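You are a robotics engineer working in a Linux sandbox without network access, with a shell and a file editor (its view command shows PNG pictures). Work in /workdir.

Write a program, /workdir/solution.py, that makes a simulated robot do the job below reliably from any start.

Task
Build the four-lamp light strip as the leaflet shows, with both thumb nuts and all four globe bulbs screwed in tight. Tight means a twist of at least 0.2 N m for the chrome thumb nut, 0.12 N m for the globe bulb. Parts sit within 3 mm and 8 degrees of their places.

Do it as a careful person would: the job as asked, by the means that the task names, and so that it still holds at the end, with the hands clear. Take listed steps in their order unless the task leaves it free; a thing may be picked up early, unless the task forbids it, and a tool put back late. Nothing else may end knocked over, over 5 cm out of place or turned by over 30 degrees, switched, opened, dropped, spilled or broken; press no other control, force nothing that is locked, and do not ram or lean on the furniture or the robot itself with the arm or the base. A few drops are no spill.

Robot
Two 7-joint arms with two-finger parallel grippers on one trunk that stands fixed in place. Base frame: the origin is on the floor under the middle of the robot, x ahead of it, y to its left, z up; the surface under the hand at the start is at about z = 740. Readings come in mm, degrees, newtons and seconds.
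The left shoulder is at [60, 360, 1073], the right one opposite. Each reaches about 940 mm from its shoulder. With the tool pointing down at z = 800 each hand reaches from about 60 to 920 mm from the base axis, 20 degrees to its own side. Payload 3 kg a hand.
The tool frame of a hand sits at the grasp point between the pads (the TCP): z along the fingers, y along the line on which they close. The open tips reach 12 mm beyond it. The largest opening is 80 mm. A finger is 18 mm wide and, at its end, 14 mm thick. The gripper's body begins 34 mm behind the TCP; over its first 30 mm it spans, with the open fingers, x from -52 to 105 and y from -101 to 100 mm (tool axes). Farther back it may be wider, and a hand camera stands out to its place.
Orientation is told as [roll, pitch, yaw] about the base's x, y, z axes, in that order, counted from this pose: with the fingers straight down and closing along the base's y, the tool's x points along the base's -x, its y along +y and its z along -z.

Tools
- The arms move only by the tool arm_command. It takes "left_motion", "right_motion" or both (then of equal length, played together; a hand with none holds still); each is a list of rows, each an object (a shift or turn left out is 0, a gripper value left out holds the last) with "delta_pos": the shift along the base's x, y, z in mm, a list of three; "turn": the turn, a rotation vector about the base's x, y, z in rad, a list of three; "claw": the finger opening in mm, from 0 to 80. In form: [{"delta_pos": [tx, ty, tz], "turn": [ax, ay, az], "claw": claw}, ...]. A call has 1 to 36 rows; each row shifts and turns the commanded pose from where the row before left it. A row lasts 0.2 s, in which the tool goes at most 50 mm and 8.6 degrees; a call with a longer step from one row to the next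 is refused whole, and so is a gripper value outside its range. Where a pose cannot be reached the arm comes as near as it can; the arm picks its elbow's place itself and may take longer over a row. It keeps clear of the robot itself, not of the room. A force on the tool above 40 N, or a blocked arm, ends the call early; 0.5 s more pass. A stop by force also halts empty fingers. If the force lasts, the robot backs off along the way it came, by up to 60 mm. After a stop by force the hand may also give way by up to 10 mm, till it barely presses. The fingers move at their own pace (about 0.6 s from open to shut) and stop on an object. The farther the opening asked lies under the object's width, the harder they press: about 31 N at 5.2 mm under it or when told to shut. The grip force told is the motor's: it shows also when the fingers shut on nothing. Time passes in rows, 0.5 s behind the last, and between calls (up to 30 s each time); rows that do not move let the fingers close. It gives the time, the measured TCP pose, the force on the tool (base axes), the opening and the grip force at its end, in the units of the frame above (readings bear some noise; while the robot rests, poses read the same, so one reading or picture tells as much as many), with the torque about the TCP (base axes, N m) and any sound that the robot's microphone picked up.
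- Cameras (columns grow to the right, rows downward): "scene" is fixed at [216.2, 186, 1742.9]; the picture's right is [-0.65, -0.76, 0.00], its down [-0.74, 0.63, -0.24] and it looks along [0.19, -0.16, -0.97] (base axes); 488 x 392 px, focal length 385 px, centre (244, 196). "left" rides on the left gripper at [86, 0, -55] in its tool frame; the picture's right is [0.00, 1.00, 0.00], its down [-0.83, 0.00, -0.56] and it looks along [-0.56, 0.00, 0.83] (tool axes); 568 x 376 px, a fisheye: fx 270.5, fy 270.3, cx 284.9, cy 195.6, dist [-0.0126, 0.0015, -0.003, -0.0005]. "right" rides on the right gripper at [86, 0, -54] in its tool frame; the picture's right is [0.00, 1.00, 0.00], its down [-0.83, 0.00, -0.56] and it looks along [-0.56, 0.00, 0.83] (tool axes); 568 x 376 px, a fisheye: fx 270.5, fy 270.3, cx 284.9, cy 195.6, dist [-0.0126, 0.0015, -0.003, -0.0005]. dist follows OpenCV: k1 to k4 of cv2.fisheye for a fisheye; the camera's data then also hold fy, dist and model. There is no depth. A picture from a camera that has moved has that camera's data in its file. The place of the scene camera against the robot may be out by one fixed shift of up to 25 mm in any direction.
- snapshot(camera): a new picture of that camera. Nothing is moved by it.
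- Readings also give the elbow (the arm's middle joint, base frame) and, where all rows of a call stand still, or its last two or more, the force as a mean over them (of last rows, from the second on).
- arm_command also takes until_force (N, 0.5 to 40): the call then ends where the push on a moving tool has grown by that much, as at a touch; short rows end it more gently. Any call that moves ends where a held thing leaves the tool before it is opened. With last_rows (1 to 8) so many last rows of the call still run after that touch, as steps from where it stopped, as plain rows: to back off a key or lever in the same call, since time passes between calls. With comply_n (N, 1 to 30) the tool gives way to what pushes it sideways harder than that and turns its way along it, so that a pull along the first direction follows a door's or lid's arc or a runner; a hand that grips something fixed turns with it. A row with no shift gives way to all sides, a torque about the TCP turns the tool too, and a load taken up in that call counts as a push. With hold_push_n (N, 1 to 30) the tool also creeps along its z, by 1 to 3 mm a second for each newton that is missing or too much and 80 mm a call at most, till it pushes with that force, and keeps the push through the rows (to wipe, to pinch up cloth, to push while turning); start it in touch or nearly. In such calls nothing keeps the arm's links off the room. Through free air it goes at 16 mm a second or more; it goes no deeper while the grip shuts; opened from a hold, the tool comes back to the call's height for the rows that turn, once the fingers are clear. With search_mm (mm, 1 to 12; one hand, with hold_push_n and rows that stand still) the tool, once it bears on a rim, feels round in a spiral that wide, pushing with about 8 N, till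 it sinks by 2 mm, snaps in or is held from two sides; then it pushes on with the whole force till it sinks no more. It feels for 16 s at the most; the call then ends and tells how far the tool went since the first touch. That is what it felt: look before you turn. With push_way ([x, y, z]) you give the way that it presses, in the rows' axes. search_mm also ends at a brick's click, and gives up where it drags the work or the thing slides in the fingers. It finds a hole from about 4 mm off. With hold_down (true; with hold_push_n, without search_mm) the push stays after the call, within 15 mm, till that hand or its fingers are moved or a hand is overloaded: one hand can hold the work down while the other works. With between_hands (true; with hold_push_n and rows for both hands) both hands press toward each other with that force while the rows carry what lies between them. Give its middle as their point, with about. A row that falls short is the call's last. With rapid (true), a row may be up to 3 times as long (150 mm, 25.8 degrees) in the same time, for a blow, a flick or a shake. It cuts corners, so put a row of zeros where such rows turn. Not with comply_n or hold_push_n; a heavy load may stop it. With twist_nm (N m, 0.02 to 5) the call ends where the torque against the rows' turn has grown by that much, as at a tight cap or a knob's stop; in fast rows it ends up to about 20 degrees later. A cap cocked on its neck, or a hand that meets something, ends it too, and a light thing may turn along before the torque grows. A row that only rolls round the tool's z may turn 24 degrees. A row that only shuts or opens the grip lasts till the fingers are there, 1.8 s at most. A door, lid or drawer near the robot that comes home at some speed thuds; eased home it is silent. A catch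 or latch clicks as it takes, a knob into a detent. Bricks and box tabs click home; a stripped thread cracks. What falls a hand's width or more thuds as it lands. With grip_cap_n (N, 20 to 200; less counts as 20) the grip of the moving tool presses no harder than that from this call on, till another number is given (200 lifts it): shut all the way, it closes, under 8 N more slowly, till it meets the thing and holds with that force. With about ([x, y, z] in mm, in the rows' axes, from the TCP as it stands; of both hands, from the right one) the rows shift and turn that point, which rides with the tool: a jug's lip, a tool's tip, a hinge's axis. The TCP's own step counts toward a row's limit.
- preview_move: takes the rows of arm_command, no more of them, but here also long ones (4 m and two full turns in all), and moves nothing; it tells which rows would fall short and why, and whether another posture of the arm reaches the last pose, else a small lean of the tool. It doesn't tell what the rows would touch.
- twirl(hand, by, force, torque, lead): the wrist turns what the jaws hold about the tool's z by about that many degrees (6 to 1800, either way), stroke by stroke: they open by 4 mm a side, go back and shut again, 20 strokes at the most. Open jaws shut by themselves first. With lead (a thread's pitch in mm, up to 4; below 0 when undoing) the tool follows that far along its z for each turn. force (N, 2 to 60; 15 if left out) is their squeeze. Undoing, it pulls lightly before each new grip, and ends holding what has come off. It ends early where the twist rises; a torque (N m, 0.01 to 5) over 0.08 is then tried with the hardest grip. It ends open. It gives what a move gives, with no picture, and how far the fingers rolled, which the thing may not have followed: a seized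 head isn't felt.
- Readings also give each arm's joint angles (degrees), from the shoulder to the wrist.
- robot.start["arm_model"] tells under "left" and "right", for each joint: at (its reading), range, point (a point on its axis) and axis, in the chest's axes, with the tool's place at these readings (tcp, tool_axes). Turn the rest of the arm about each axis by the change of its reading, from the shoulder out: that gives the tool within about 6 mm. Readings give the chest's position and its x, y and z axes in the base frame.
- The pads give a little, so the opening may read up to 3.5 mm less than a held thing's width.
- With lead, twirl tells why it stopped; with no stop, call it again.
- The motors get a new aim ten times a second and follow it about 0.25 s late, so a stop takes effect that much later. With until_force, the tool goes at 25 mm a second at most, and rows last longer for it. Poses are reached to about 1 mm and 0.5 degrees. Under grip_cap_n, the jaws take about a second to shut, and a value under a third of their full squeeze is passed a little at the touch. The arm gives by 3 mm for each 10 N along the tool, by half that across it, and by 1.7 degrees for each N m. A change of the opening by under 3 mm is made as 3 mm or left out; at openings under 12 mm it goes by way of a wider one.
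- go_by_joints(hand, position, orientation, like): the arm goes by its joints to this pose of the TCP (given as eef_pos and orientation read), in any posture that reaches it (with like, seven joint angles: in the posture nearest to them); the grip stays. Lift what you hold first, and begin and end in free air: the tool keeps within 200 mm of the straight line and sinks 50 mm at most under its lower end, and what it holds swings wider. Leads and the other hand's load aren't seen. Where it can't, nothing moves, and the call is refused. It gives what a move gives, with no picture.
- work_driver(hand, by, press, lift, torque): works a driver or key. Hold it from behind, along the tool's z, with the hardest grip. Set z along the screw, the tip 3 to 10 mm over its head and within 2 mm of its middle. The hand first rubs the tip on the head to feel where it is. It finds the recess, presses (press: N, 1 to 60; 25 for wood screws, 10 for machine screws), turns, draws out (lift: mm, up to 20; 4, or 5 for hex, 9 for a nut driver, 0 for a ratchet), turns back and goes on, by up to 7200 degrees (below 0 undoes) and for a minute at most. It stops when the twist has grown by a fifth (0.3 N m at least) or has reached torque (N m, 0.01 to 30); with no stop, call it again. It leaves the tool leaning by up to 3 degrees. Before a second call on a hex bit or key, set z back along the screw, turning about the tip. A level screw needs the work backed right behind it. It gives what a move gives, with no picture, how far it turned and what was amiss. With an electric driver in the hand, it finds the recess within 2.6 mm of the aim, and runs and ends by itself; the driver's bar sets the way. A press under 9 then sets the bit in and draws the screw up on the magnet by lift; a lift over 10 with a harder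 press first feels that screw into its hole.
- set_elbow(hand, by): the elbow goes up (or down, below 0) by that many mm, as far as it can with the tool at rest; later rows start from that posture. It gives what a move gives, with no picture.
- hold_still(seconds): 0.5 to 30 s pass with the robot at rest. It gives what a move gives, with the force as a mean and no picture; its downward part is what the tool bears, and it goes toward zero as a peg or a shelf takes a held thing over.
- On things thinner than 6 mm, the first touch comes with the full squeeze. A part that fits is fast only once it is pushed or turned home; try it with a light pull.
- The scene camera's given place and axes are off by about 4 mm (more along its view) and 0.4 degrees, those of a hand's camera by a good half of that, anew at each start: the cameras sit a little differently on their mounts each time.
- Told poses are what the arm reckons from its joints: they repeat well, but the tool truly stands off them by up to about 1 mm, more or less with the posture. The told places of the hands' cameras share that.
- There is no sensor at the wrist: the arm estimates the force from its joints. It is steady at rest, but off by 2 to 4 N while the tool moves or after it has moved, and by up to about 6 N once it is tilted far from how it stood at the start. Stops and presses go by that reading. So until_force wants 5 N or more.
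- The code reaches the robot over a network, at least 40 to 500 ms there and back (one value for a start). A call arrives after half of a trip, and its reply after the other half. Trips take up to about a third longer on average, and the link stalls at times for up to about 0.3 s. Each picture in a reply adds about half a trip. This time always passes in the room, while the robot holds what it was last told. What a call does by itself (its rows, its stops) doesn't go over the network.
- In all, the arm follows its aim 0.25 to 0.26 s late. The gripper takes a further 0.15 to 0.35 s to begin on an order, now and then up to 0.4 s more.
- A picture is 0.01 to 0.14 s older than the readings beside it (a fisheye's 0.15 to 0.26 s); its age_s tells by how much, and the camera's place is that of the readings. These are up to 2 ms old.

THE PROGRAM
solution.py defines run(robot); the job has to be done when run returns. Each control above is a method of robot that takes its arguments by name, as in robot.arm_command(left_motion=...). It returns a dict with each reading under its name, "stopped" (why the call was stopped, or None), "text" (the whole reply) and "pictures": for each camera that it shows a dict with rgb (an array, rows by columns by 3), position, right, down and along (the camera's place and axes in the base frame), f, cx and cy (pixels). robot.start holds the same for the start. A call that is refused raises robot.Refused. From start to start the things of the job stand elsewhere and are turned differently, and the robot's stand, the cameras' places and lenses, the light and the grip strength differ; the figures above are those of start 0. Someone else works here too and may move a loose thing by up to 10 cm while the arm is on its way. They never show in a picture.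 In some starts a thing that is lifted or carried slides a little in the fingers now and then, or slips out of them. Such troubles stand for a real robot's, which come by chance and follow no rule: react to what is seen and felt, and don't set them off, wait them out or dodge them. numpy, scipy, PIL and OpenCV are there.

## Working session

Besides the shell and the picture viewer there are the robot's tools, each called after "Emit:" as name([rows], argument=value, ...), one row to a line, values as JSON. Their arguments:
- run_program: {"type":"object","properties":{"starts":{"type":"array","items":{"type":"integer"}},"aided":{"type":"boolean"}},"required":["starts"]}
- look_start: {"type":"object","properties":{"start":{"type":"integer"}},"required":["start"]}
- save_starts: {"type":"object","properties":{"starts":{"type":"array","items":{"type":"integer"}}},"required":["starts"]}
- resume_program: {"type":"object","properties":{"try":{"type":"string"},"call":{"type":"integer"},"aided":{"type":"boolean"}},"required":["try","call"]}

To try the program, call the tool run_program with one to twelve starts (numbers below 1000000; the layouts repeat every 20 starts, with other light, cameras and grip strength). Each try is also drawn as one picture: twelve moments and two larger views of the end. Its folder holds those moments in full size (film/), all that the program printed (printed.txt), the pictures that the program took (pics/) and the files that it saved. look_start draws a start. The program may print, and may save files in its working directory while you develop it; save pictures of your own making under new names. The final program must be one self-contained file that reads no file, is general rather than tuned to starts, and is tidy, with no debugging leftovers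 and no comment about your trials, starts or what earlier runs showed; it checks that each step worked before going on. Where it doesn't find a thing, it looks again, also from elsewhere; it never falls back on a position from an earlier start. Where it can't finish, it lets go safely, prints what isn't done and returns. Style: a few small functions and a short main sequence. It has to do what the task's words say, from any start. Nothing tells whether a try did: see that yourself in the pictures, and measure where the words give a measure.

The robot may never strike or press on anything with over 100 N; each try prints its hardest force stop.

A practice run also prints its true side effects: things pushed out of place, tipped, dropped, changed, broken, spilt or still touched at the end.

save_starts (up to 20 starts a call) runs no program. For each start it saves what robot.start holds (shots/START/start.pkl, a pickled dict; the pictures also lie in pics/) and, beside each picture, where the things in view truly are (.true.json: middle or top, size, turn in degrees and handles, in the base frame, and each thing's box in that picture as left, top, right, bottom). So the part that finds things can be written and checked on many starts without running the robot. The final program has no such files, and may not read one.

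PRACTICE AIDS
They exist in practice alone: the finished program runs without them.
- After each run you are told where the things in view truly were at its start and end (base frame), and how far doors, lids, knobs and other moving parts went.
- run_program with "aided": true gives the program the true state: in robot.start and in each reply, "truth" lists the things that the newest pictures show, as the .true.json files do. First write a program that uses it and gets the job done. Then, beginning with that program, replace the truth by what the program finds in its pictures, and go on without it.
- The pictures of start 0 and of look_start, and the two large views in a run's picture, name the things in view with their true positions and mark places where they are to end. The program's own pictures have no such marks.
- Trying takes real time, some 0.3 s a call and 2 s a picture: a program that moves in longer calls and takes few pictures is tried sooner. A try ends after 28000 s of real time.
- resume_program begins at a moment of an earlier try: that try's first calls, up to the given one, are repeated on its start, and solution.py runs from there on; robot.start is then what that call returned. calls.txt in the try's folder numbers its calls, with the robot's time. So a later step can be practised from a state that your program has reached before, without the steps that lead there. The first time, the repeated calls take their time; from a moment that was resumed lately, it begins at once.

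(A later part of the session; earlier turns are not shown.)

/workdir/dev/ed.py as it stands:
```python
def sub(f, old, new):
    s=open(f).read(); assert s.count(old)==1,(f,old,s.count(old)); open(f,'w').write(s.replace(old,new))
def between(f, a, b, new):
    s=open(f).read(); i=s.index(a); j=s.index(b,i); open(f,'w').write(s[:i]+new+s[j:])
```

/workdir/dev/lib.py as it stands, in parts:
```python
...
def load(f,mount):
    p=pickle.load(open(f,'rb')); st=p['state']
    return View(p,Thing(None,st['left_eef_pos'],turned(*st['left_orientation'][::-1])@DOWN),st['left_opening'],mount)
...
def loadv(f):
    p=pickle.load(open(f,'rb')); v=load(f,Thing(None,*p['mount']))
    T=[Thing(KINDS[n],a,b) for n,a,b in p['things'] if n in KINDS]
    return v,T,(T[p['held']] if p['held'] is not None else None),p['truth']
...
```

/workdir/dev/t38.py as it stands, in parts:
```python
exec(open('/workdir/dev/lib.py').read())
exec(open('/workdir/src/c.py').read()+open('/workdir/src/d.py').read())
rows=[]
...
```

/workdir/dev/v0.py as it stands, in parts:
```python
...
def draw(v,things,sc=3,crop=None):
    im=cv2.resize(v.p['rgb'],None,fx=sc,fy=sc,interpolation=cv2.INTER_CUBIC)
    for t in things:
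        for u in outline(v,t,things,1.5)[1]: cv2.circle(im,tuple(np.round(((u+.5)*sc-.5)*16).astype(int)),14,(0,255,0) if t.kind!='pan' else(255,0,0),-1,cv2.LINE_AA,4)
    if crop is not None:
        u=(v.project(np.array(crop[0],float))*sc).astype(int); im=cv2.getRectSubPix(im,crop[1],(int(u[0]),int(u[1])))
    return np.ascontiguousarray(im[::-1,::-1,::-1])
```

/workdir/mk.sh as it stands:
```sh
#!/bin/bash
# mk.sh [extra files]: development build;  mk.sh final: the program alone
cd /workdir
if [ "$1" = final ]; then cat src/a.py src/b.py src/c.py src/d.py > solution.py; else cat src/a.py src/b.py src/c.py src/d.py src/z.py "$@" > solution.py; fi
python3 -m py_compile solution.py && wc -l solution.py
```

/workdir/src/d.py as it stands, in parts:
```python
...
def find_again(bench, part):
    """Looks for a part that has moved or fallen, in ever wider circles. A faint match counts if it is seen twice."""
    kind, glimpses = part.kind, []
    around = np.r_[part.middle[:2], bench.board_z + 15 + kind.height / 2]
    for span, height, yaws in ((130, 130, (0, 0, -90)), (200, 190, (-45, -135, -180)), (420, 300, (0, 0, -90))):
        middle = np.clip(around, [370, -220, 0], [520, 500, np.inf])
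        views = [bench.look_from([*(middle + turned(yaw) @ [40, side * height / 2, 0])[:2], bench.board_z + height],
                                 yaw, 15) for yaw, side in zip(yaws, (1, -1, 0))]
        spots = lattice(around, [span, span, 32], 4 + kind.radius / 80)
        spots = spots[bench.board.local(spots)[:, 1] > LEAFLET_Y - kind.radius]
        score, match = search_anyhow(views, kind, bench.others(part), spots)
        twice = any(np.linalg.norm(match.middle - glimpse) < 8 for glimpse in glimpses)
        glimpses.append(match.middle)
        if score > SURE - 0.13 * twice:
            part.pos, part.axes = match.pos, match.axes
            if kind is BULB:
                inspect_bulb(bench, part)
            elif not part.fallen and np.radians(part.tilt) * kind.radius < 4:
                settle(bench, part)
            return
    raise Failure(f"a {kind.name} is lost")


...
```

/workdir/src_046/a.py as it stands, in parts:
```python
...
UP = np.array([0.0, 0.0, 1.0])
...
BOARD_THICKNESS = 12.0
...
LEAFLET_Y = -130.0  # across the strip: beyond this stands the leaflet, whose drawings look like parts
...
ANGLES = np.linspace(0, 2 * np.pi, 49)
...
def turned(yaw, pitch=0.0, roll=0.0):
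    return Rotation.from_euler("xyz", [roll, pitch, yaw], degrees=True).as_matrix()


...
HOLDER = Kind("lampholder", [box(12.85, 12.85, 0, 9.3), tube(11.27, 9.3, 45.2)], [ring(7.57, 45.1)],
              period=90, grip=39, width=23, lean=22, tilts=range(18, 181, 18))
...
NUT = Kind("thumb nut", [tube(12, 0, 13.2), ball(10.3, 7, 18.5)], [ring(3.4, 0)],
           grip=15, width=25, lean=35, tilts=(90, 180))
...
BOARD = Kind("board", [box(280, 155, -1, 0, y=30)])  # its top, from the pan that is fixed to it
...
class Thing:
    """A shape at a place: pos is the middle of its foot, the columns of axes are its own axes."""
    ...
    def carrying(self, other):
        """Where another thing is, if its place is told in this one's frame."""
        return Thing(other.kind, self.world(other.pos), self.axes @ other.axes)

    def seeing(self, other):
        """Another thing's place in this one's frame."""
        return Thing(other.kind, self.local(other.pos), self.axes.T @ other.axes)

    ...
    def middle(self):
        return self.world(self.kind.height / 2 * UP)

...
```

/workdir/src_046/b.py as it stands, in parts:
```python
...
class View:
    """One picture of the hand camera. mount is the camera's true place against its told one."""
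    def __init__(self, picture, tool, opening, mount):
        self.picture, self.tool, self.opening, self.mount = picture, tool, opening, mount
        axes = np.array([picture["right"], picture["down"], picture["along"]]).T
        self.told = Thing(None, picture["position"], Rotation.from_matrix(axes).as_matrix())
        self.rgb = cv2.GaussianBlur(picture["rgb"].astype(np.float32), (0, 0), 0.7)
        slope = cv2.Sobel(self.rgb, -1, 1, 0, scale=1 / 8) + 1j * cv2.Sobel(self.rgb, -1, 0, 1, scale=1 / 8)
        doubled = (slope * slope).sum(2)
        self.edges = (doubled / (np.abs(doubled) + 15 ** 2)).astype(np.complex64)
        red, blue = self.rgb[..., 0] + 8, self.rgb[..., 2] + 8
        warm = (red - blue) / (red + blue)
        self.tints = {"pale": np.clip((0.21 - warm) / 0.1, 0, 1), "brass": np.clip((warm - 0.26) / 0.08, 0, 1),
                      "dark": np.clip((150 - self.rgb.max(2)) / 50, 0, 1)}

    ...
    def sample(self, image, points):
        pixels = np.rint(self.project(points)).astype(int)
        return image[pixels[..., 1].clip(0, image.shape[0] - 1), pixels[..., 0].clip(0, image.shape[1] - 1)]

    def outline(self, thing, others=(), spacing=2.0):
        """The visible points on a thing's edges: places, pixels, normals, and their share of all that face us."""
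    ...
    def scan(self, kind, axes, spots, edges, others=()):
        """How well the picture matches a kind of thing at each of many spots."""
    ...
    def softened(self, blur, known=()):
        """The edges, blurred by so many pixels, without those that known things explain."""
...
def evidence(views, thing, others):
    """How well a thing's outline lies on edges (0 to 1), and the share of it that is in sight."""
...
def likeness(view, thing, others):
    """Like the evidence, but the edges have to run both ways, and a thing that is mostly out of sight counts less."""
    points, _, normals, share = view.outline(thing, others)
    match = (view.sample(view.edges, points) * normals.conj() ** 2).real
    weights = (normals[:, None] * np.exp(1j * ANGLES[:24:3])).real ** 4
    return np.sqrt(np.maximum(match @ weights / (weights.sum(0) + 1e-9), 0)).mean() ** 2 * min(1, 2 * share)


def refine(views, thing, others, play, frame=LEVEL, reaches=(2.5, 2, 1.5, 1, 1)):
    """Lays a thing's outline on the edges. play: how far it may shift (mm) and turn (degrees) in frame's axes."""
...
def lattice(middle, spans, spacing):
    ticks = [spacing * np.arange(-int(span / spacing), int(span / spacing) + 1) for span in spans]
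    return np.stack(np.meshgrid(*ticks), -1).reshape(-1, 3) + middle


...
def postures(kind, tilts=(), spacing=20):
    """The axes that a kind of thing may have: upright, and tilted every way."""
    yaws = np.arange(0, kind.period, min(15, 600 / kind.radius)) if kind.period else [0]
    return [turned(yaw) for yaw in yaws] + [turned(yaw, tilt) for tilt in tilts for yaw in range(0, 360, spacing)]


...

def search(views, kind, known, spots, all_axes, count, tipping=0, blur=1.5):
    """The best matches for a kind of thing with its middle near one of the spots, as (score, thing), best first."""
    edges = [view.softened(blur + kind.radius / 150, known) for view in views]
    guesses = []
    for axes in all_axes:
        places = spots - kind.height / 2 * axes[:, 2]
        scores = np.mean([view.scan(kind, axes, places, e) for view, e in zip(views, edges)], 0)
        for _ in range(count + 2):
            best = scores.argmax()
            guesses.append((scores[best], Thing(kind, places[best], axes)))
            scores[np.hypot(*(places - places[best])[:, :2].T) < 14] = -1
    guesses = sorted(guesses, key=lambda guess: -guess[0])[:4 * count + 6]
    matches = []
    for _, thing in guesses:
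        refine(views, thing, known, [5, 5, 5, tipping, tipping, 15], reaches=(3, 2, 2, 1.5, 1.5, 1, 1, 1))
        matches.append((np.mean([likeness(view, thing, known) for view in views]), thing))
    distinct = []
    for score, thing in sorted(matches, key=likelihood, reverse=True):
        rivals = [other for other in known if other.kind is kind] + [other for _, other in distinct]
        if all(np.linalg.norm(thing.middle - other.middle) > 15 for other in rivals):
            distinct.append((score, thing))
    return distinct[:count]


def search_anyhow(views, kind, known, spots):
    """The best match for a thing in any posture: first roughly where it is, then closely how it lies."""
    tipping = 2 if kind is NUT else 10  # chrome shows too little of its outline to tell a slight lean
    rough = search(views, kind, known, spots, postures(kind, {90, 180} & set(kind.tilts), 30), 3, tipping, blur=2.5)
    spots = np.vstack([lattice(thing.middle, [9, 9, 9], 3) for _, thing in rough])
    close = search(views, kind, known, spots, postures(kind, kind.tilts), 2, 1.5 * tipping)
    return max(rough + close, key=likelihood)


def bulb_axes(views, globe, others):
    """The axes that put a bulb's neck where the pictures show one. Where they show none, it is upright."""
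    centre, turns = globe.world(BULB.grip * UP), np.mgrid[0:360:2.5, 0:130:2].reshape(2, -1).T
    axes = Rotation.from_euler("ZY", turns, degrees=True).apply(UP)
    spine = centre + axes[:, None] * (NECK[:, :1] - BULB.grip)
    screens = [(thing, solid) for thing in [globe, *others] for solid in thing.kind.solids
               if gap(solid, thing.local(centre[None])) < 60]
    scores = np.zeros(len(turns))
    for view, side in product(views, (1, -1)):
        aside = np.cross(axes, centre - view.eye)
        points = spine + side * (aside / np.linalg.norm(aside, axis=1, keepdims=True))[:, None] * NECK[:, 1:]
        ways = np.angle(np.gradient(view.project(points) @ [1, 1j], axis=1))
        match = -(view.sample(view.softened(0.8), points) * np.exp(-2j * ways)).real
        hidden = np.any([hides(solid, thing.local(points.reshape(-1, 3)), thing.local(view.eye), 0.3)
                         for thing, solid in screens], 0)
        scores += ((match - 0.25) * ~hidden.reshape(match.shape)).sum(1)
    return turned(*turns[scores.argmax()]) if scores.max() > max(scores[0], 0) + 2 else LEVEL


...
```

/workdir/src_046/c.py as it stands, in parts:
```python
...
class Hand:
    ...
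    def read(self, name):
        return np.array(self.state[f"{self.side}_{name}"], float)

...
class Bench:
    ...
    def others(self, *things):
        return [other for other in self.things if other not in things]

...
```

View /tmp/m116.png

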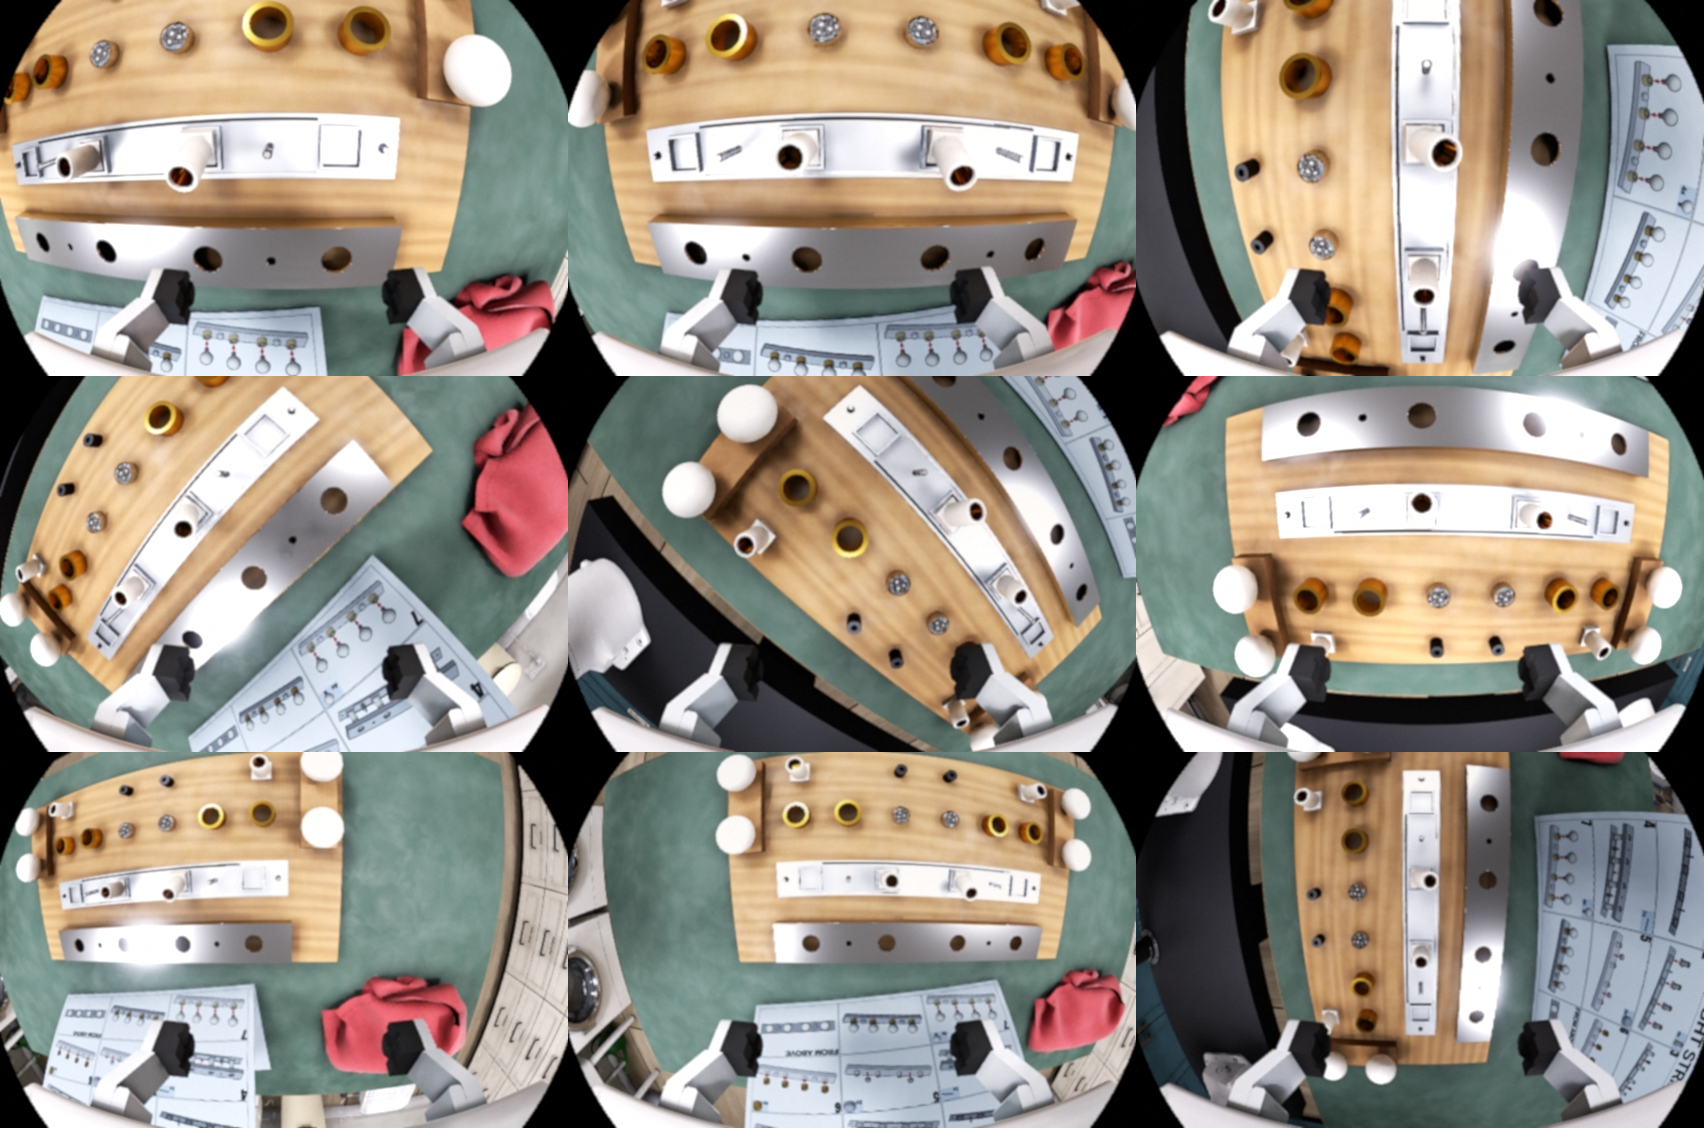

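```bash
cd /workdir && cat dev/e_first.py dev/lib.py dev/t41.py; cp solution.py final_048.py; ./mk.sh dev/e_first.py
```

```text
del STEPS[3:]
_hook(None, 'handiest', lambda r, dt, b, P, p: log('  handiest', r, P[r], '%.1f' % b.clearance(*P[r], p)))
import pickle,glob,time,sys
exec(open('/workdir/src/a.py').read()+open('/workdir/src/b.py').read())
np.set_printoptions(precision=2,suppress=True,linewidth=170)
DOWN=np.diag([-1.,1.,-1.])
def load(f,mount):
    p=pickle.load(open(f,'rb')); st=p['state']
    return View(p,Thing(None,st['left_eef_pos'],turned(*st['left_orientation'][::-1])@DOWN),st['left_opening'],mount)
def layout():
    R=turned(90)
    T=[Thing(HOLDER,(333,y,752),R) for y in(220,155,-55,-120)]+[Thing(SPACER,(333,y,752)) for y in(85,15)]+[Thing(NUT,(397,y,752)) for y in(85,15)]
    T+=[Thing(SLEEVE,(397,y,752)) for y in(222,155,-55,-122)]+[Thing(BULB,(x,y,752)) for x in(335,419) for y in(295,-195)]
    return T+[Thing(COVER,(573,50,752),R),Thing(PAN,(485,50,752),R)]
def err(t,T):
    o=min([o for o in T if o.kind is t.kind],key=lambda o:np.linalg.norm(o.pos-t.pos)); return t.pos-o.pos
def draw(v,things,sc=3,crop=None):
    im=cv2.resize(v.picture['rgb'],None,fx=sc,fy=sc,interpolation=cv2.INTER_CUBIC)
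    for t in things:
        for u in v.outline(t,things,1.5)[1]: cv2.circle(im,tuple(np.round(((u+.5)*sc-.5)*16).astype(int)),12,(0,255,0) if t.kind is not PAN else(255,0,0),-1,cv2.LINE_AA,4)
    if crop is not None:
        u=(v.project(np.array(crop[0],float))*sc).astype(int); im=cv2.getRectSubPix(im,crop[1],(int(u[0]),int(u[1])))
    return np.ascontiguousarray(im[::-1,::-1,::-1])
KINDS={k.name:k for k in globals().values() if isinstance(k,Kind)} if False else {}
for _k in list(globals().values()):
    if isinstance(_k,Kind): KINDS[_k.name]=_k
def loadv(f):
    p=pickle.load(open(f,'rb')); v=load(f,Thing(None,*p['mount']))
    T=[Thing(KINDS[n],a,b) for n,a,b in p['things'] if n in KINDS]
    return v,T,(T[p['held']] if p['held'] is not None else None),p['truth']
def tru(truth,t):
    w={'thumb nut':'nut','back pan':'pan'}.get(t.kind.name,t.kind.name)
    T=[o for o in truth or [] if w in o['name']]
    return min(T,key=lambda o:np.linalg.norm(np.array(o['centre'][:2])-t.pos[:2]))['centre'] if T else None
exec(open('/workdir/dev/lib.py').read())
ims=[]
for n in (123,127,119):
    v,T,_,_=loadv(f'runs/044_start6/v{n:03d}.pkl'); ims.append(draw(v,[],1))
cv2.imwrite('m.png',np.hstack(ims))
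1207 solution.py
```

Emit:
run_program(starts=[116], aided=true)

```text
start 116: the program ran to its end; ended at 275 s after 165 calls; force stops 0; side effects: none; picture: runs/049_start116/film.png
truly, at the start (base frame, mm): porcelain lampholder middle [333.0, 220.0, 775.0], turned -90.0 degrees; brass lamp sleeve middle [397.0, 222.0, 764.0], turned -90.0 degrees; porcelain lampholder middle [333.0, 155.0, 775.0], turned -90.0 degrees; brass lamp sleeve middle [397.0, 155.0, 764.0], turned -90.0 degrees; porcelain lampholder middle [333.0, -55.0, 775.0], turned -90.0 degrees; brass lamp sleeve middle [397.0, -55.0, 764.0], turned -90.0 degrees; porcelain lampholder middle [333.0, -120.0, 775.0], turned -90.0 degrees; brass lamp sleeve middle [397.0, -122.0, 764.0], turned -90.0 degrees; black spacer middle [333.0, 85.0, 762.0], turned -90.0 degrees; black spacer middle [333.0, 15.0, 762.0], turned -90.0 degrees; chrome lamp cover middle [573.0, 50.0, 762.0], turned -90.0 degrees; chrome thumb nut middle [397.0, 85.0, 761.0], turned -90.0 degrees; chrome thumb nut middle [397.0, 15.0, 761.0], turned -90.0 degrees; globe bulb middle [335.0, 295.0, 789.0], turned -90.0 degrees; globe bulb middle [419.0, 295.0, 789.0], turned -90.0 degrees; globe bulb middle [335.0, -195.0, 789.0], turned -90.0 degrees
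truly, at the end (base frame, mm): porcelain lampholder middle [486.0, 207.0, 779.0], turned 180.0 degrees; brass lamp sleeve middle [397.0, 222.0, 764.0], turned -90.0 degrees; porcelain lampholder middle [485.0, 102.0, 779.0], turned -90.0 degrees; brass lamp sleeve middle [397.0, 155.0, 764.0], turned -90.0 degrees; porcelain lampholder middle [485.0, -3.0, 779.0], turned -89.0 degrees; brass lamp sleeve middle [397.0, -55.0, 764.0], turned -90.0 degrees; porcelain lampholder middle [485.0, -108.0, 779.0], turned 0.0 degrees; brass lamp sleeve middle [397.0, -122.0, 764.0], turned -90.0 degrees; black spacer middle [486.0, 154.0, 766.0], turned -135.0 degrees; chrome lamp cover middle [485.0, 50.0, 768.0], turned -90.0 degrees; chrome thumb nut middle [397.0, 85.0, 761.0], turned -90.0 degrees; chrome thumb nut middle [397.0, 15.0, 761.0], turned -90.0 degrees; globe bulb middle [335.0, 295.0, 789.0], turned -90.0 degrees; globe bulb middle [419.0, 295.0, 789.0], turned -90.0 degrees; globe bulb middle [335.0, -195.0, 789.0], turned -90.0 degrees; globe bulb middle [419.0, -195.0, 789.0], turned -90.0 degrees
```

```bash
cd /workdir && cat runs/048_start116/pics/087_left.json; cat > dev/replay.py <<'E'
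exec(open('/workdir/dev/lib.py').read())
import json
from PIL import Image
def rel_tool(pk):
    p=pickle.load(open(pk,'rb')); v=load(pk,Thing(None,np.zeros(3)))
    return v.told.seeing(v.tool),p
def from_png(f,rel,proto,mount,opening=80):
    j=json.load(open(f.replace('.png','.json'))); p=dict(proto)
    p.update({k:j[k] for k in j if k in p}); p['rgb']=np.array(Image.open(f).convert('RGB'))
    for k in ('position','right','down','along'): p[k]=np.array(j[k],float)
    v=View(p,None,opening,mount); v.tool=v.told.carrying(rel); return v
E
cat > dev/t42.py <<'E'
exec(open('/workdir/dev/replay.py').read())
rel,proto=rel_tool('runs/049_start116/v010.pkl')
pk=sorted(glob.glob('runs/049_start116/v*.pkl'))
for f in pk[8:20]:
    v,T,held,_=loadv(f); print(f,held and held.pos,[t.pos for t in T if t.kind is HOLDER])
E
python3 dev/t42.py
```

```text
{"position": [455.6, 166.5, 955.1], "right": [0.0036, 1.0, -0.0008], "down": [0.9452, -0.0031, 0.3263], "along": [0.3263, -0.002, -0.9452], "f": 270.5, "cx": 284.9, "cy": 195.6, "fy": 270.3, "dist": [-0.0126, 0.0015, -0.003, -0.0005], "model": "fisheye", "age_s": 0.259}runs/049_start116/v008.pkl None [array([333.08, 154.22, 750.95]), array([333.17, 219.3 , 750.95]), array([332.69, -55.82, 750.95]), array([ 332.65, -120.92,  750.95])]
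runs/049_start116/v009.pkl None [array([332.82, 154.05, 750.95]), array([332.81, 219.13, 750.95]), array([332.81, -55.83, 750.95]), array([ 332.82, -121.09,  750.95])]
runs/049_start116/v010.pkl [484.69  -3.27 778.45] [array([332.82, 154.05, 750.95]), array([332.81, 219.13, 750.95]), array([484.69,  -3.27, 778.45]), array([ 332.82, -121.09,  750.95])]
runs/049_start116/v011.pkl None [array([333.26, 154.5 , 750.95]), array([333.31, 219.58, 750.95]), array([485.68,  -3.36, 754.95]), array([ 332.98, -120.65,  750.95])]
runs/049_start116/v012.pkl None [array([333.2 , 154.12, 750.95]), array([333.22, 219.2 , 750.95]), array([485.46,  -3.7 , 754.95]), array([ 333.02, -121.02,  750.95])]
runs/049_start116/v013.pkl None [array([333.08, 154.02, 750.95]), array([333.09, 219.06, 750.95]), array([485.23,  -3.91, 754.95]), array([ 332.75, -121.17,  750.95])]
runs/049_start116/v014.pkl [485.42 101.14 779.05] [array([485.42, 101.14, 779.05]), array([333.09, 219.06, 750.95]), array([485.23,  -3.91, 754.95]), array([ 332.75, -121.17,  750.95])]
runs/049_start116/v015.pkl None [array([485.05, 101.49, 754.95]), array([332.96, 219.63, 750.95]), array([485.1 ,  -3.33, 754.95]), array([ 332.62, -120.59,  750.95])]
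runs/049_start116/v016.pkl None [array([484.88, 101.23, 754.95]), array([333.12, 219.35, 750.95]), array([485.28,  -3.6 , 754.95]), array([ 332.8 , -120.87,  750.95])]
runs/049_start116/v017.pkl None [array([484.56, 101.27, 754.95]), array([332.68, 219.24, 750.95]), array([485.06,  -3.56, 754.95]), array([ 332.69, -120.77,  750.95])]
runs/049_start116/v018.pkl [ 485.07 -108.93  778.25] [array([484.56, 101.27, 754.95]), array([332.68, 219.24, 750.95]), array([485.06,  -3.56, 754.95]), array([ 485.07, -108.93,  778.25])]
runs/049_start116/v019.pkl None [array([485.33, 101.3 , 754.95]), array([333.79, 219.72, 750.95]), array([485.52,  -3.53, 754.95]), array([ 484.9 , -108.37,  754.95])]
```

```bash
cd /workdir && cat > dev/t42.py <<'E'
exec(open('/workdir/dev/replay.py').read())
rel,proto=rel_tool('runs/049_start116/v010.pkl')
v,T,held,_=loadv('runs/049_start116/v014.pkl')
mount=v.mount
known=[t for t in T if t is not held]
fs=sorted(glob.glob('runs/048_start116/pics/*_left.png'))[-9:]
V=[from_png(f,rel,proto,mount) for f in fs]
osearch=search
def search(*a,**k):
    t0=time.time(); r=osearch(*a,**k); print('  %.0fs'%(time.time()-t0),[('%.2f'%s,t.middle,round(t.tilt)) for s,t in r]); return r
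around=np.array([485,101,751+15+22.6])
if __name__=='__main__':
  for i,span in enumerate((130,200)):
    views=V[3*i:3*i+3]
    spots=lattice(around,[span,span,32],4+HOLDER.radius/80)
    s,m=search_anyhow(views,HOLDER,known,spots); print(s,m.middle,m.tilt)
    # by hand
    best=None
    for tilt in (10,14,18):
        t=Thing(HOLDER,[483,101.5,759],turned(0,tilt))
        refine(views,t,known,[5,5,5,10,10,15],reaches=(3,2,2,1.5,1.5,1,1,1))
        print(' hand',t.middle,t.tilt,t.yaw,[round(likeness(v,t,known),2) for v in views],[np.round(evidence([v],t,known),2) for v in views])
    if i==0: cv2.imwrite('/tmp/m.png',np.hstack([draw(v,[t],5,(t.middle,(500,500))) for v in views]))
E
python3 dev/t42.py
```

```text
  23s [('0.32', array([478.03, 101.16, 756.43]), 176), ('0.22', array([477.56,  49.33, 763.02]), 177), ('0.22', array([477.98, 137.98, 761.65]), 176)]
  5s [('0.41', array([478.6 , 100.36, 746.47]), 176), ('0.23', array([478.36, 135.05, 751.72]), 176)]
0.41360558527617824 [478.6  100.36 746.47] 175.52417444661245
 hand [486.7  102.21 780.77] 10.444130871319002 -1.671228860061638 [np.float64(0.21), np.float64(0.24), np.float64(0.29)] [array([0.2 , 0.84]), array([0.23, 0.86]), array([0.29, 0.92])]
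 hand [488.02 101.66 780.35] 18.706527490385383 -1.8771849468972779 [np.float64(0.37), np.float64(0.43), np.float64(0.47)] [array([0.35, 0.93]), array([0.41, 0.96]), array([0.45, 1.  ])]
 hand [488.02 101.69 780.33] 18.73545722402155 -1.7355320158567746 [np.float64(0.37), np.float64(0.42), np.float64(0.47)] [array([0.36, 0.92]), array([0.41, 0.96]), array([0.45, 0.94])]
  45s [('0.08', array([301.66, -75.9 , 794.76]), 175), ('0.07', array([563.06, -94.14, 761.67]), 85), ('0.06', array([292.13, -85.61, 781.68]), 176)]
  4s [('0.12', array([308.59, -72.24, 797.19]), 58), ('0.12', array([302.65, -83.84, 788.99]), 52)]
0.12108684161161988 [308.59 -72.24 797.19] 58.34671150123592
 hand [485.94 103.22 786.68] 13.260966561822555 -0.8618130504542697 [np.float64(0.38), np.float64(0.31), np.float64(0.19)] [array([0.41, 0.99]), array([0.3 , 0.99]), array([0.21, 1.  ])]
 hand [487.55 101.53 781.12] 20.36137031195545 -2.4328084267403316 [np.float64(0.45), np.float64(0.41), np.float64(0.29)] [array([0.45, 0.94]), array([0.4 , 0.94]), array([0.28, 1.  ])]
 hand [487.56 101.53 781.1 ] 20.406055429675973 -2.472537827937277 [np.float64(0.45), np.float64(0.41), np.float64(0.29)] [array([0.45, 0.94]), array([0.4 , 0.94]), array([0.28, 1.  ])]
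```

View /tmp/m.png

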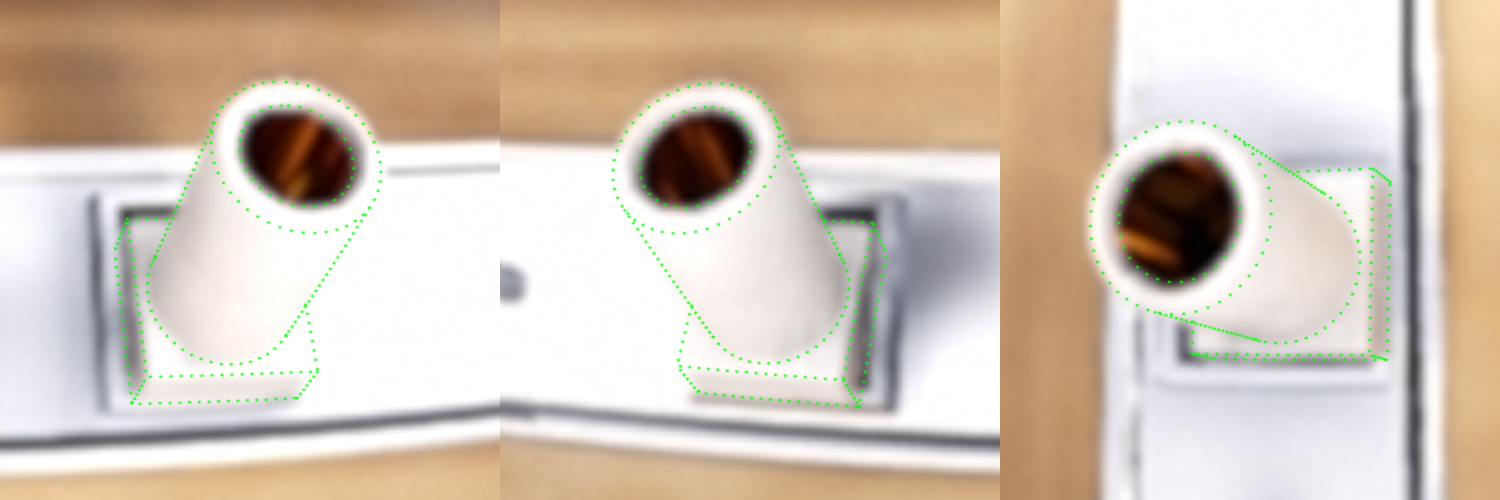

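```bash
cd /workdir && cat > dev/cases.py <<'E'
import re,glob,pickle,numpy as np,collections
cases=[]
for log in sorted(glob.glob('runs/0*_start*/log.txt')):
    d=log[:-8]; looks=[]; surveyed=False; rings=[]; last=None
    for l in open(log):
        m=re.match(r'\s*\S+ look (\d+)',l)
        if m: looks.append(int(m[1])); continue
        if re.match(r'\s*\S+ survey ',l): surveyed=True
        if surveyed and re.match(r'\s*\S+\s+search ',l):
            if not rings or rings[-1]!=looks[-3:]: rings.append(looks[-3:])
        m=re.match(r'\s*\S+ FOUND AGAIN ([a-z ]+) \[(.*?)\] yaw (\S+) tilt (\S+)(.*)',l)
        if m:
            t=re.search(r'TRUE \[(.*?)\].*tilt (\S+)',m[5])
            cases.append(dict(dir=d,kind=m[1],pos=np.array(m[2].split(),float),tilt=float(m[4]),rings=rings,next=looks[-1]+1,
               true=np.array(t[1].split(','),float) if t else None,ttilt=float(t[2]) if t else None)); rings=[]
    if rings: cases.append(dict(dir=d,kind=None,rings=rings,true=None))
print(len(cases)); print(collections.Counter((c['dir'][5:8],c['true'] is not None) for c in cases))
print(collections.Counter((c['kind'],len(c['rings'])) for c in cases))
pickle.dump(cases,open('dev/cases.pkl','wb'))
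E
python3 dev/cases.py; cat dev/e_drop2.py; cat dev/ed.py
```

```text
375
Counter({('043', True): 83, ('045', True): 63, ('039', True): 54, ('044', True): 32, ('026', True): 29, ('025', True): 24, ('024', True): 18, ('035', False): 18, ('014', True): 13, ('046', False): 7, ('022', True): 4, ('044', False): 4, ('047', True): 4, ('021', True): 3, ('033', True): 3, ('034', True): 3, ('038', False): 3, ('042', True): 3, ('032', True): 2, ('039', False): 2, ('029', False): 1, ('042', False): 1, ('043', False): 1})
Counter({('lampholder', 1): 110, ('cover', 1): 69, ('spacer', 1): 62, ('thumb nut', 1): 42, ('sleeve', 1): 36, ('bulb', 1): 31, ('bulb', 0): 8, ('bulb', 2): 4, (None, 3): 3, ('thumb nut', 3): 3, ('cover', 2): 2, ('thumb nut', 2): 2, ('sleeve', 2): 2, (None, 2): 1})
_insert = insert; _dropped = set(); _rng = None; _cut = [None]; _move = Bench.move
def _cutmove(self, pos, angles=None, *a, **k):
    h = self.hand
    if _cut[0] and self.held:
        pos = np.array(pos, float); across = np.linalg.norm((pos - h.pos)[:2]) > 20
        which, share = _cut[0]
        if across or which == 'up':
            _cut[0] = None; p = self.held; angles = h.angles if angles is None else np.array(angles, float)
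            _move(self, h.pos + share * (pos - h.pos), h.angles + share * (angles - h.angles), *a, **k)
            h.grip(min(80, h.read('opening') + 12)); self.held = None
            log('DROPPED', p.kind.name, which, '%.2f' % share, h.pos, loud=True); p.pos[2] = self.board_z
            raise Slipped(p)
    return _move(self, pos, angles, *a, **k)
Bench.move = _cutmove
def insert(bench, step, along):
    global _rng
    if _rng is None: _rng = np.random.default_rng(int(bench.robot.start['left_eef_pos'][0] * 10))
    key = (step.kind.name, along)
    if key not in _dropped and step.kind in DROP and along in DROP[step.kind]:
        _dropped.add(key); _cut[0] = ('up', _rng.uniform(0.6, 1)) if _rng.random() < 0.4 else ('across', _rng.uniform(0, 0.8))
    return _insert(bench, step, along)
_hook(None, 'free_spot', lambda r, dt, b, a: log('  spot', r, a))
_hook(None, 'handiest', lambda r, dt, b, P, p: log('  handiest', r, P[r], '%.1f' % b.clearance(*P[r], p)))
def run(robot):
    bench = Bench(robot)
    Hand(robot, "right").move([320, -580, TABLE_Z + 340])
    survey(bench)
    for step in STEPS:
        for along in step.places:
            try:
                part = place(bench, step, along)
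                if step.kind is BULB: screw_in(bench, part, step.thread)
            except Failure as e:
                log('FAILED', e, loud=True); clear_away(bench); return
            if step.kind is NUT: let_go(bench)
    clear_away(bench)
def sub(f, old, new):
    s=open(f).read(); assert s.count(old)==1,(f,old,s.count(old)); open(f,'w').write(s.replace(old,new))
def between(f, a, b, new):
    s=open(f).read(); i=s.index(a); j=s.index(b,i); open(f,'w').write(s[:i]+new+s[j:])
```

```bash
cd /workdir && python3 - <<'E'
exec(open('dev/ed.py').read())
sub('src/b.py','''def search(views, kind, known, spots, all_axes, count, tipping=0, blur=1.5):
    """The best matches for a kind of thing with its middle near one of the spots, as (score, thing), best first."""
    edges = [view.softened(blur + kind.radius / 150, known) for view in views]
    guesses = []
    for axes in all_axes:
        places = spots - kind.height / 2 * axes[:, 2]
        scores = np.mean([view.scan(kind, axes, places, e) for view, e in zip(views, edges)], 0)
''','''def sunk(board, kind, axes, middles):
    """Which places of its middle would put a kind of thing well into the board or the table."""
    local, top = board.local(middles), BOARD.solids[0]
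    at_edge = (np.abs(local - top.centre) > top.half - kind.radius)[:, :2].any(1)
    return local[:, 2] + ((kind.skin - kind.height / 2 * UP) @ axes[2]).min() + BOARD_THICKNESS * at_edge < -6


def search(views, kind, known, spots, all_axes, count, board=None, tipping=0, blur=1.5):
    """The best matches for a kind of thing with its middle near one of the spots, as (score, thing), best first."""
    edges = [view.softened(blur + kind.radius / 150, known) for view in views]
    guesses = []
    for axes in all_axes:
        places = (spots[~sunk(board, kind, axes, spots)] if board else spots) - kind.height / 2 * axes[:, 2]
        if not len(places):
            continue
        scores = np.mean([view.scan(kind, axes, places, e) for view, e in zip(views, edges)], 0)
''')
sub('src/b.py','''        matches.append((np.mean([likeness(view, thing, known) for view in views]), thing))
''','''        possible = not (board and sunk(board, kind, thing.axes, thing.middle[None])[0])
        matches.append((possible * np.mean([likeness(view, thing, known) for view in views]), thing))
''')
between('src/b.py','def search_anyhow','def bulb_axes','''def search_anyhow(views, kind, known, spots, board):
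    """The best match for a thing in any posture: first roughly where it is, then closely how it lies."""
    tipping = 2 if kind is NUT else 10  # chrome shows too little of its outline to tell a slight lean
    likely = postures(kind, {18, 90, 180} & set(kind.tilts), 30)
    rough = search(views, kind, known, spots, likely, 3, board, tipping, blur=2.5)
    spots = np.vstack([lattice(thing.middle, [9, 9, 9], 3) for _, thing in rough])
    close = search(views, kind, known, spots, postures(kind, kind.tilts), 2, board, 1.5 * tipping)
    return max(rough + close, key=likelihood)


''')
sub('src/d.py','search_anyhow(views, kind, bench.others(part), spots)','search_anyhow(views, kind, bench.others(part), spots, bench.board)')
E
cat > dev/t42.py <<'E'
exec(open('/workdir/dev/replay.py').read())
rel,proto=rel_tool('runs/049_start116/v010.pkl')
v,T,held,_=loadv('runs/049_start116/v014.pkl')
mount=v.mount
known=[t for t in T if t is not held]
board=Thing(BOARD,T[0].pos,turned(T[0].yaw)); print(board.local(np.array([397,85,752.])))
fs=sorted(glob.glob('runs/048_start116/pics/*_left.png'))[-9:]
V=[from_png(f,rel,proto,mount) for f in fs]
osearch=search
def search(*a,**k):
    t0=time.time(); r=osearch(*a,**k); print('  %.0fs'%(time.time()-t0),[('%.2f'%s,t.middle,round(t.tilt)) for s,t in r]); return r
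around=np.array([485,101,751+15+22.6])
for i,span in enumerate((130,200,420)):
    views=V[3*i:3*i+3]
    spots=lattice(around,[span,span,32],4+HOLDER.radius/80); spots=spots[board.local(spots)[:, 1] > LEAFLET_Y - HOLDER.radius]
    s,m=search_anyhow(views,HOLDER,known,spots,board); print(s,m.middle,m.tilt)
E
python3 dev/t42.py
```

```text
[36.15 87.88  1.05]
  27s [('0.23', array([476.54,  31.92, 770.94]), 177), ('0.22', array([476.72,  61.76, 772.15]), 178), ('0.19', array([475.7 , 107.57, 770.45]), 6)]
  4s [('0.19', array([485.05,  31.17, 770.24]), 89), ('0.18', array([484.89,  70.  , 769.54]), 93)]
0.23020031783137976 [476.54  31.92 770.94] 176.66727051938395
  56s [('0.38', array([487.54, 101.51, 781.03]), 20), ('0.09', array([299.99,  -2.86, 779.36]), 25), ('0.02', array([285.34, -85.53, 812.23]), 88)]
  5s [('0.15', array([290.92,   7.69, 775.65]), 130), ('0.13', array([290.57,  -9.15, 775.56]), 132)]
0.3838698770199627 [487.54 101.51 781.03] 20.445025599252702
  190s [('0.16', array([311.71, 138.03, 807.72]), 23), ('0.15', array([311.65,  66.14, 807.57]), 23), ('0.13', array([ 74.18, 269.19, 773.64]), 174)]
  3s [('0.20', array([301.32, 143.48, 811.61]), 111), ('0.20', array([301.3 , 126.25, 811.35]), 112)]
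0.19777363445987886 [301.32 143.48 811.61] 111.39921543609117
```

```bash
cd /workdir && cat > dev/t43.py <<'E'
exec(open('/workdir/dev/t42.py').read().split('osearch=')[0])
around=np.array([485,101,751+15+22.6]); true=np.array([488,101.6,780.5]); kind=HOLDER
for i,span in enumerate((130,200,420)):
    views=V[3*i:3*i+3]
    edges=[v.softened(2.5+kind.radius/150,known) for v in views]
    spots=lattice(around,[60,130,32],4+HOLDER.radius/80)
    rows=[]
    for axes in postures(kind,{18,90,180},30):
        sp=spots[~sunk(board,kind,axes,spots)]
        places=sp-kind.height/2*axes[:,2]
        sc=np.mean([v.scan(kind,axes,places,e) for v,e in zip(views,edges)],0)
        near=np.linalg.norm(sp-true,axis=1)<9
        t=Thing(kind,[0,0,0],axes)
        rows.append((sc.max(),sp[sc.argmax()],sc[near].max(),round(t.tilt),round(t.yaw)))
    for r in sorted(rows,key=lambda r:-r[0])[:6]: print('top',r)
    for r in sorted(rows,key=lambda r:-r[2])[:4]: print('near',r)
    if i==0: cv2.imwrite('/tmp/m.png',np.hstack([np.clip(np.abs(e)*400,0,255).astype(np.uint8) for e in edges]))
E
python3 dev/t43.py
```

```text
[36.15 87.88  1.05]
top (np.float64(0.16595311836941398), array([476.55, 139.04, 771.69]), np.float64(0.07771325172744693), 18, 90)
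top (np.float64(0.16074125136282505), array([485.  , 101.  , 801.28]), np.float64(0.15166501544671487), 90, 0)
top (np.float64(0.159214532116054), array([476.55,  62.96, 771.69]), np.float64(0.06107149403384037), 180, 180)
top (np.float64(0.15628780817202126), array([476.55,  62.96, 771.69]), np.float64(0.057911698618955475), 180, 0)
top (np.float64(0.15300544555982812), array([476.55,  62.96, 771.69]), np.float64(0.05800507332611018), 180, -90)
top (np.float64(0.15068174554876754), array([476.55,  62.96, 771.69]), np.float64(0.05599460800022707), 180, 90)
near (np.float64(0.16074125136282505), array([485.  , 101.  , 801.28]), np.float64(0.15166501544671487), 90, 0)
near (np.float64(0.12335786890331642), array([489.23, 101.  , 780.15]), np.float64(0.12335786890331642), 18, 0)
near (np.float64(0.14364296665893847), array([485.  , 101.  , 805.51]), np.float64(0.10972803324507845), 90, 180)
near (np.float64(0.10882951458413714), array([493.45, 101.  , 780.15]), np.float64(0.10882951458413714), 0, 30)
top (np.float64(0.0933269869695359), array([497.68,  96.77, 780.15]), np.float64(0.05998494120521103), 18, 120)
top (np.float64(0.09283203517610901), array([489.23, 101.  , 780.15]), np.float64(0.09283203517610901), 18, 0)
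top (np.float64(0.08975863201585436), array([489.23, 101.  , 784.37]), np.float64(0.08975863201585436), 18, 30)
top (np.float64(0.08899953304715925), array([493.45,  96.77, 784.37]), np.float64(0.08899953304715925), 18, 90)
top (np.float64(0.07902062250760651), array([493.45,  96.77, 780.15]), np.float64(0.07902062250760651), 18, 60)
top (np.float64(0.07752703264135012), array([501.91, 101.  , 775.92]), np.float64(0.0274126709370681), 18, 180)
near (np.float64(0.09283203517610901), array([489.23, 101.  , 780.15]), np.float64(0.09283203517610901), 18, 0)
near (np.float64(0.08975863201585436), array([489.23, 101.  , 784.37]), np.float64(0.08975863201585436), 18, 30)
near (np.float64(0.08899953304715925), array([493.45,  96.77, 784.37]), np.float64(0.08899953304715925), 18, 90)
near (np.float64(0.07902062250760651), array([493.45,  96.77, 780.15]), np.float64(0.07902062250760651), 18, 60)
top (np.float64(0.09906354647115417), array([489.23,  58.73, 763.24]), np.float64(0.041776673764083005), 90, 0)
top (np.float64(0.08689758501355681), array([476.55,  58.73, 771.69]), np.float64(0.04413711806755618), 0, 0)
top (np.float64(0.08346386407070017), array([489.23,  54.5 , 771.69]), np.float64(0.033555339699618714), 90, 180)
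top (np.float64(0.08326362522604713), array([480.77, 143.27, 771.69]), np.float64(0.032532423554658435), 18, -90)
top (np.float64(0.08135909500947609), array([476.55, 139.04, 771.69]), np.float64(0.04844950132361268), 0, 15)
top (np.float64(0.08060000096936076), array([476.55,  58.73, 771.69]), np.float64(0.038963054657889885), 0, 75)
near (np.float64(0.056485724190697306), array([489.23,  96.77, 780.15]), np.float64(0.056485724190697306), 18, 30)
near (np.float64(0.05623527002134871), array([489.23, 101.  , 780.15]), np.float64(0.05623527002134871), 18, 0)
near (np.float64(0.056361032055339155), array([493.45,  92.55, 775.92]), np.float64(0.05619506573883443), 18, 60)
near (np.float64(0.05043269443357703), array([493.45, 105.23, 780.15]), np.float64(0.05043269443357703), 18, -60)
```

View /tmp/m.png

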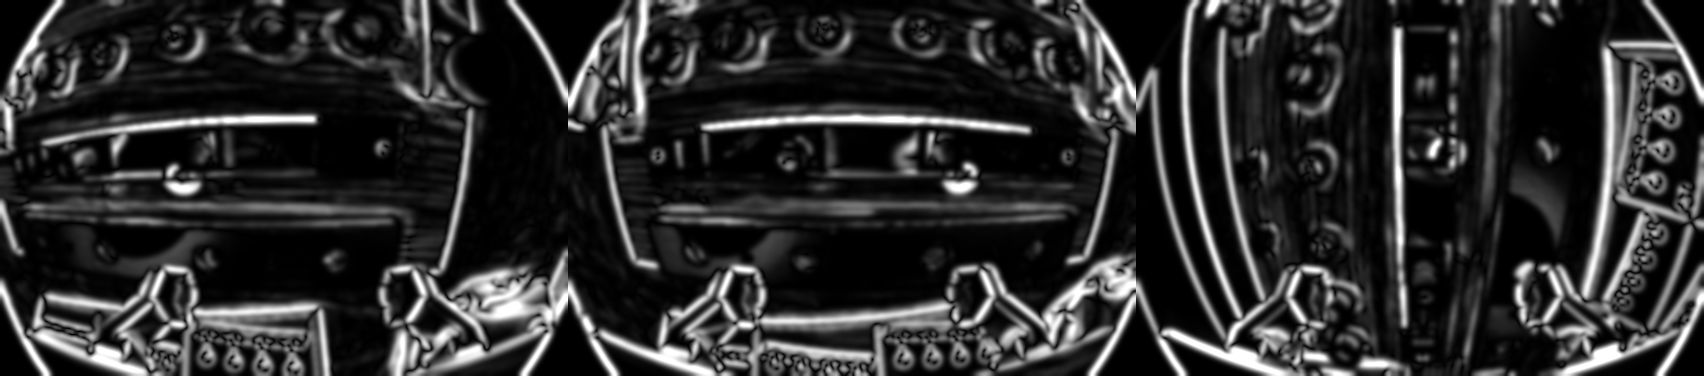

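```bash
cd /workdir && cat > dev/reg.py <<'E'
# usage: reg.py variant.py out shard nshards
import sys,os,re
os.environ['OMP_NUM_THREADS']=os.environ['OPENBLAS_NUM_THREADS']='1'
exec(open('/workdir/dev/replay.py').read()); cv2.setNumThreads(1)
exec(open(sys.argv[1]).read())
def build():
    out=[]
    rel,proto=rel_tool('runs/049_start116/v010.pkl'); v,T,held,_=loadv('runs/049_start116/v014.pkl')
    fs=sorted(glob.glob('runs/048_start116/pics/*_left.png'))[-9:]
    for i in range(2):
        out.append((f'116/{i}',lambda i=i,v=v,T=T,held=held:([from_png(f,rel,proto,v.mount) for f in fs[3*i:3*i+3]],T,held),(130,200)[i],np.array([488,101.6,780.5]),19))
    for c in pickle.load(open('dev/cases.pkl','rb')):
        if c['true'] is None or c['dir'][5:8]<'039' or not c['rings']: continue
        if np.linalg.norm(c['true'][:2]-c['pos'][:2])>60 or not os.path.exists(c['dir']+'/v%03d.pkl'%c['next']): continue
        def get(c=c):
            L=[loadv(c['dir']+'/v%03d.pkl'%n) for n in c['rings'][0]]; T=L[-1][1]
            T2=loadv(c['dir']+'/v%03d.pkl'%c['next'])[1]
            i=min((i for i,t in enumerate(T2) if t.kind.name==c['kind']),key=lambda i:np.linalg.norm(T2[i].pos-c['pos']))
            return [l[0] for l in L],T,T[i]
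        out.append((c['dir'][5:]+'/%d'%c['rings'][0][0],get,130,c['true'],c['ttilt'],c))
    return out
C=build()
sel=os.environ.get('SEL')
if sel: keep=set(open(sel).read().split()); C=[c for c in C if c[0] in keep]
with open(sys.argv[2],'w') as o:
  for name,get,span,true,ttilt,*c in C[int(sys.argv[3])::int(sys.argv[4])]:
    views,T,part=get(); kind=part.kind; known=[t for t in T if t is not part]; bz=T[0].pos[2]
    board=Thing(BOARD,T[0].pos,turned(T[0].yaw+180*(T[0].axes[1,0]<0)))
    around=np.r_[part.middle[:2],bz+15+kind.height/2]
    spots=lattice(around,[span,span,32],4+kind.radius/80); spots=spots[board.local(spots)[:,1]>LEAFLET_Y-kind.radius]
    t0=time.time(); s,m=search_anyhow(views,kind,known,spots,board)
    print(name,kind.name.replace(' ','_'),'%.2f'%s,'%.1f'%np.linalg.norm((m.middle-true)[:2]),'%.1f'%(m.middle-true)[2],'%.0f'%m.tilt,'%.0f'%ttilt,'%.0f'%(time.time()-t0),*true,file=o,flush=True)
E
python3 - <<'E'
import pickle,numpy as np,collections
C=[c for c in pickle.load(open('/workdir/dev/cases.pkl','rb')) if c['true'] is not None and c['dir'][5:8]>='039' and c['rings']]
print(len(C),collections.Counter((c['kind'],c['ttilt']>10,bool(455<c['true'][0]<515 and abs(c['true'][1]-50)<215)) for c in C))
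E
# old behaviour as a variant
python3 - <<'E'
s=open('/workdir/src_046/b.py').read()
a=s[s.index('def search(views'):s.index('def bulb_axes')].replace('def search_anyhow(views, kind, known, spots)','def search_anyhow(views, kind, known, spots, board)')
open('/workdir/dev/var_old.py','w').write(a)
E
cat > dev/var_b.py <<'E'
def agreement(match, normals):
    weights = (normals[:, None] * np.exp(1j * ANGLES[:24:3])).real ** 4
    return np.sqrt(np.maximum(match @ weights / (weights.sum(0) + 1e-9), 0)).mean(-1) ** 2
def scan(self, kind, axes, spots, edges, others=()):
        tint = self.sample(self.tints[kind.tint], spots[:, None] + kind.core @ axes.T).mean(1)
        hopeful = np.flatnonzero(tint > 0.3)
        tiles = np.rint((spots[hopeful] - spots.mean(0)) / (50 + kind.radius)) @ [1, 1e2, 1e4]
        scores = np.zeros(len(spots))
        for tile in np.unique(tiles):
            some = hopeful[tiles == tile]
            model = Thing(kind, spots[some].mean(0), axes)
            points, _, normals, share = self.outline(model, others, 2 + kind.radius / 12)
            if share > 0.1:
                found = self.sample(edges, points + (spots[some] - model.pos)[:, None])
                scores[some] = agreement((found * normals.conj() ** 2).real, normals) * min(1, share / 0.5)
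        return scores * np.minimum(1, tint / 0.5)
View.scan = scan
E
echo "116/0 116/1" > /tmp/sel; SEL=/tmp/sel python3 dev/reg.py dev/var_b.py /tmp/o0 0 2 & SEL=/tmp/sel python3 dev/reg.py dev/var_b.py /tmp/o1 1 2; wait; cat /tmp/o0 /tmp/o1
```

```text
239 Counter({('cover', True, False): 51, ('lampholder', False, False): 40, ('lampholder', True, False): 34, ('bulb', True, False): 24, ('thumb nut', False, False): 17, ('spacer', True, False): 16, ('sleeve', False, False): 15, ('thumb nut', True, False): 14, ('spacer', False, False): 10, ('bulb', False, False): 7, ('sleeve', True, False): 6, ('cover', False, False): 5})
116/0 lampholder 0.42 0.0 -0.2 19 19 33 488.0 101.6 780.5
116/1 lampholder 0.38 0.5 0.2 21 19 61 488.0 101.6 780.5
```

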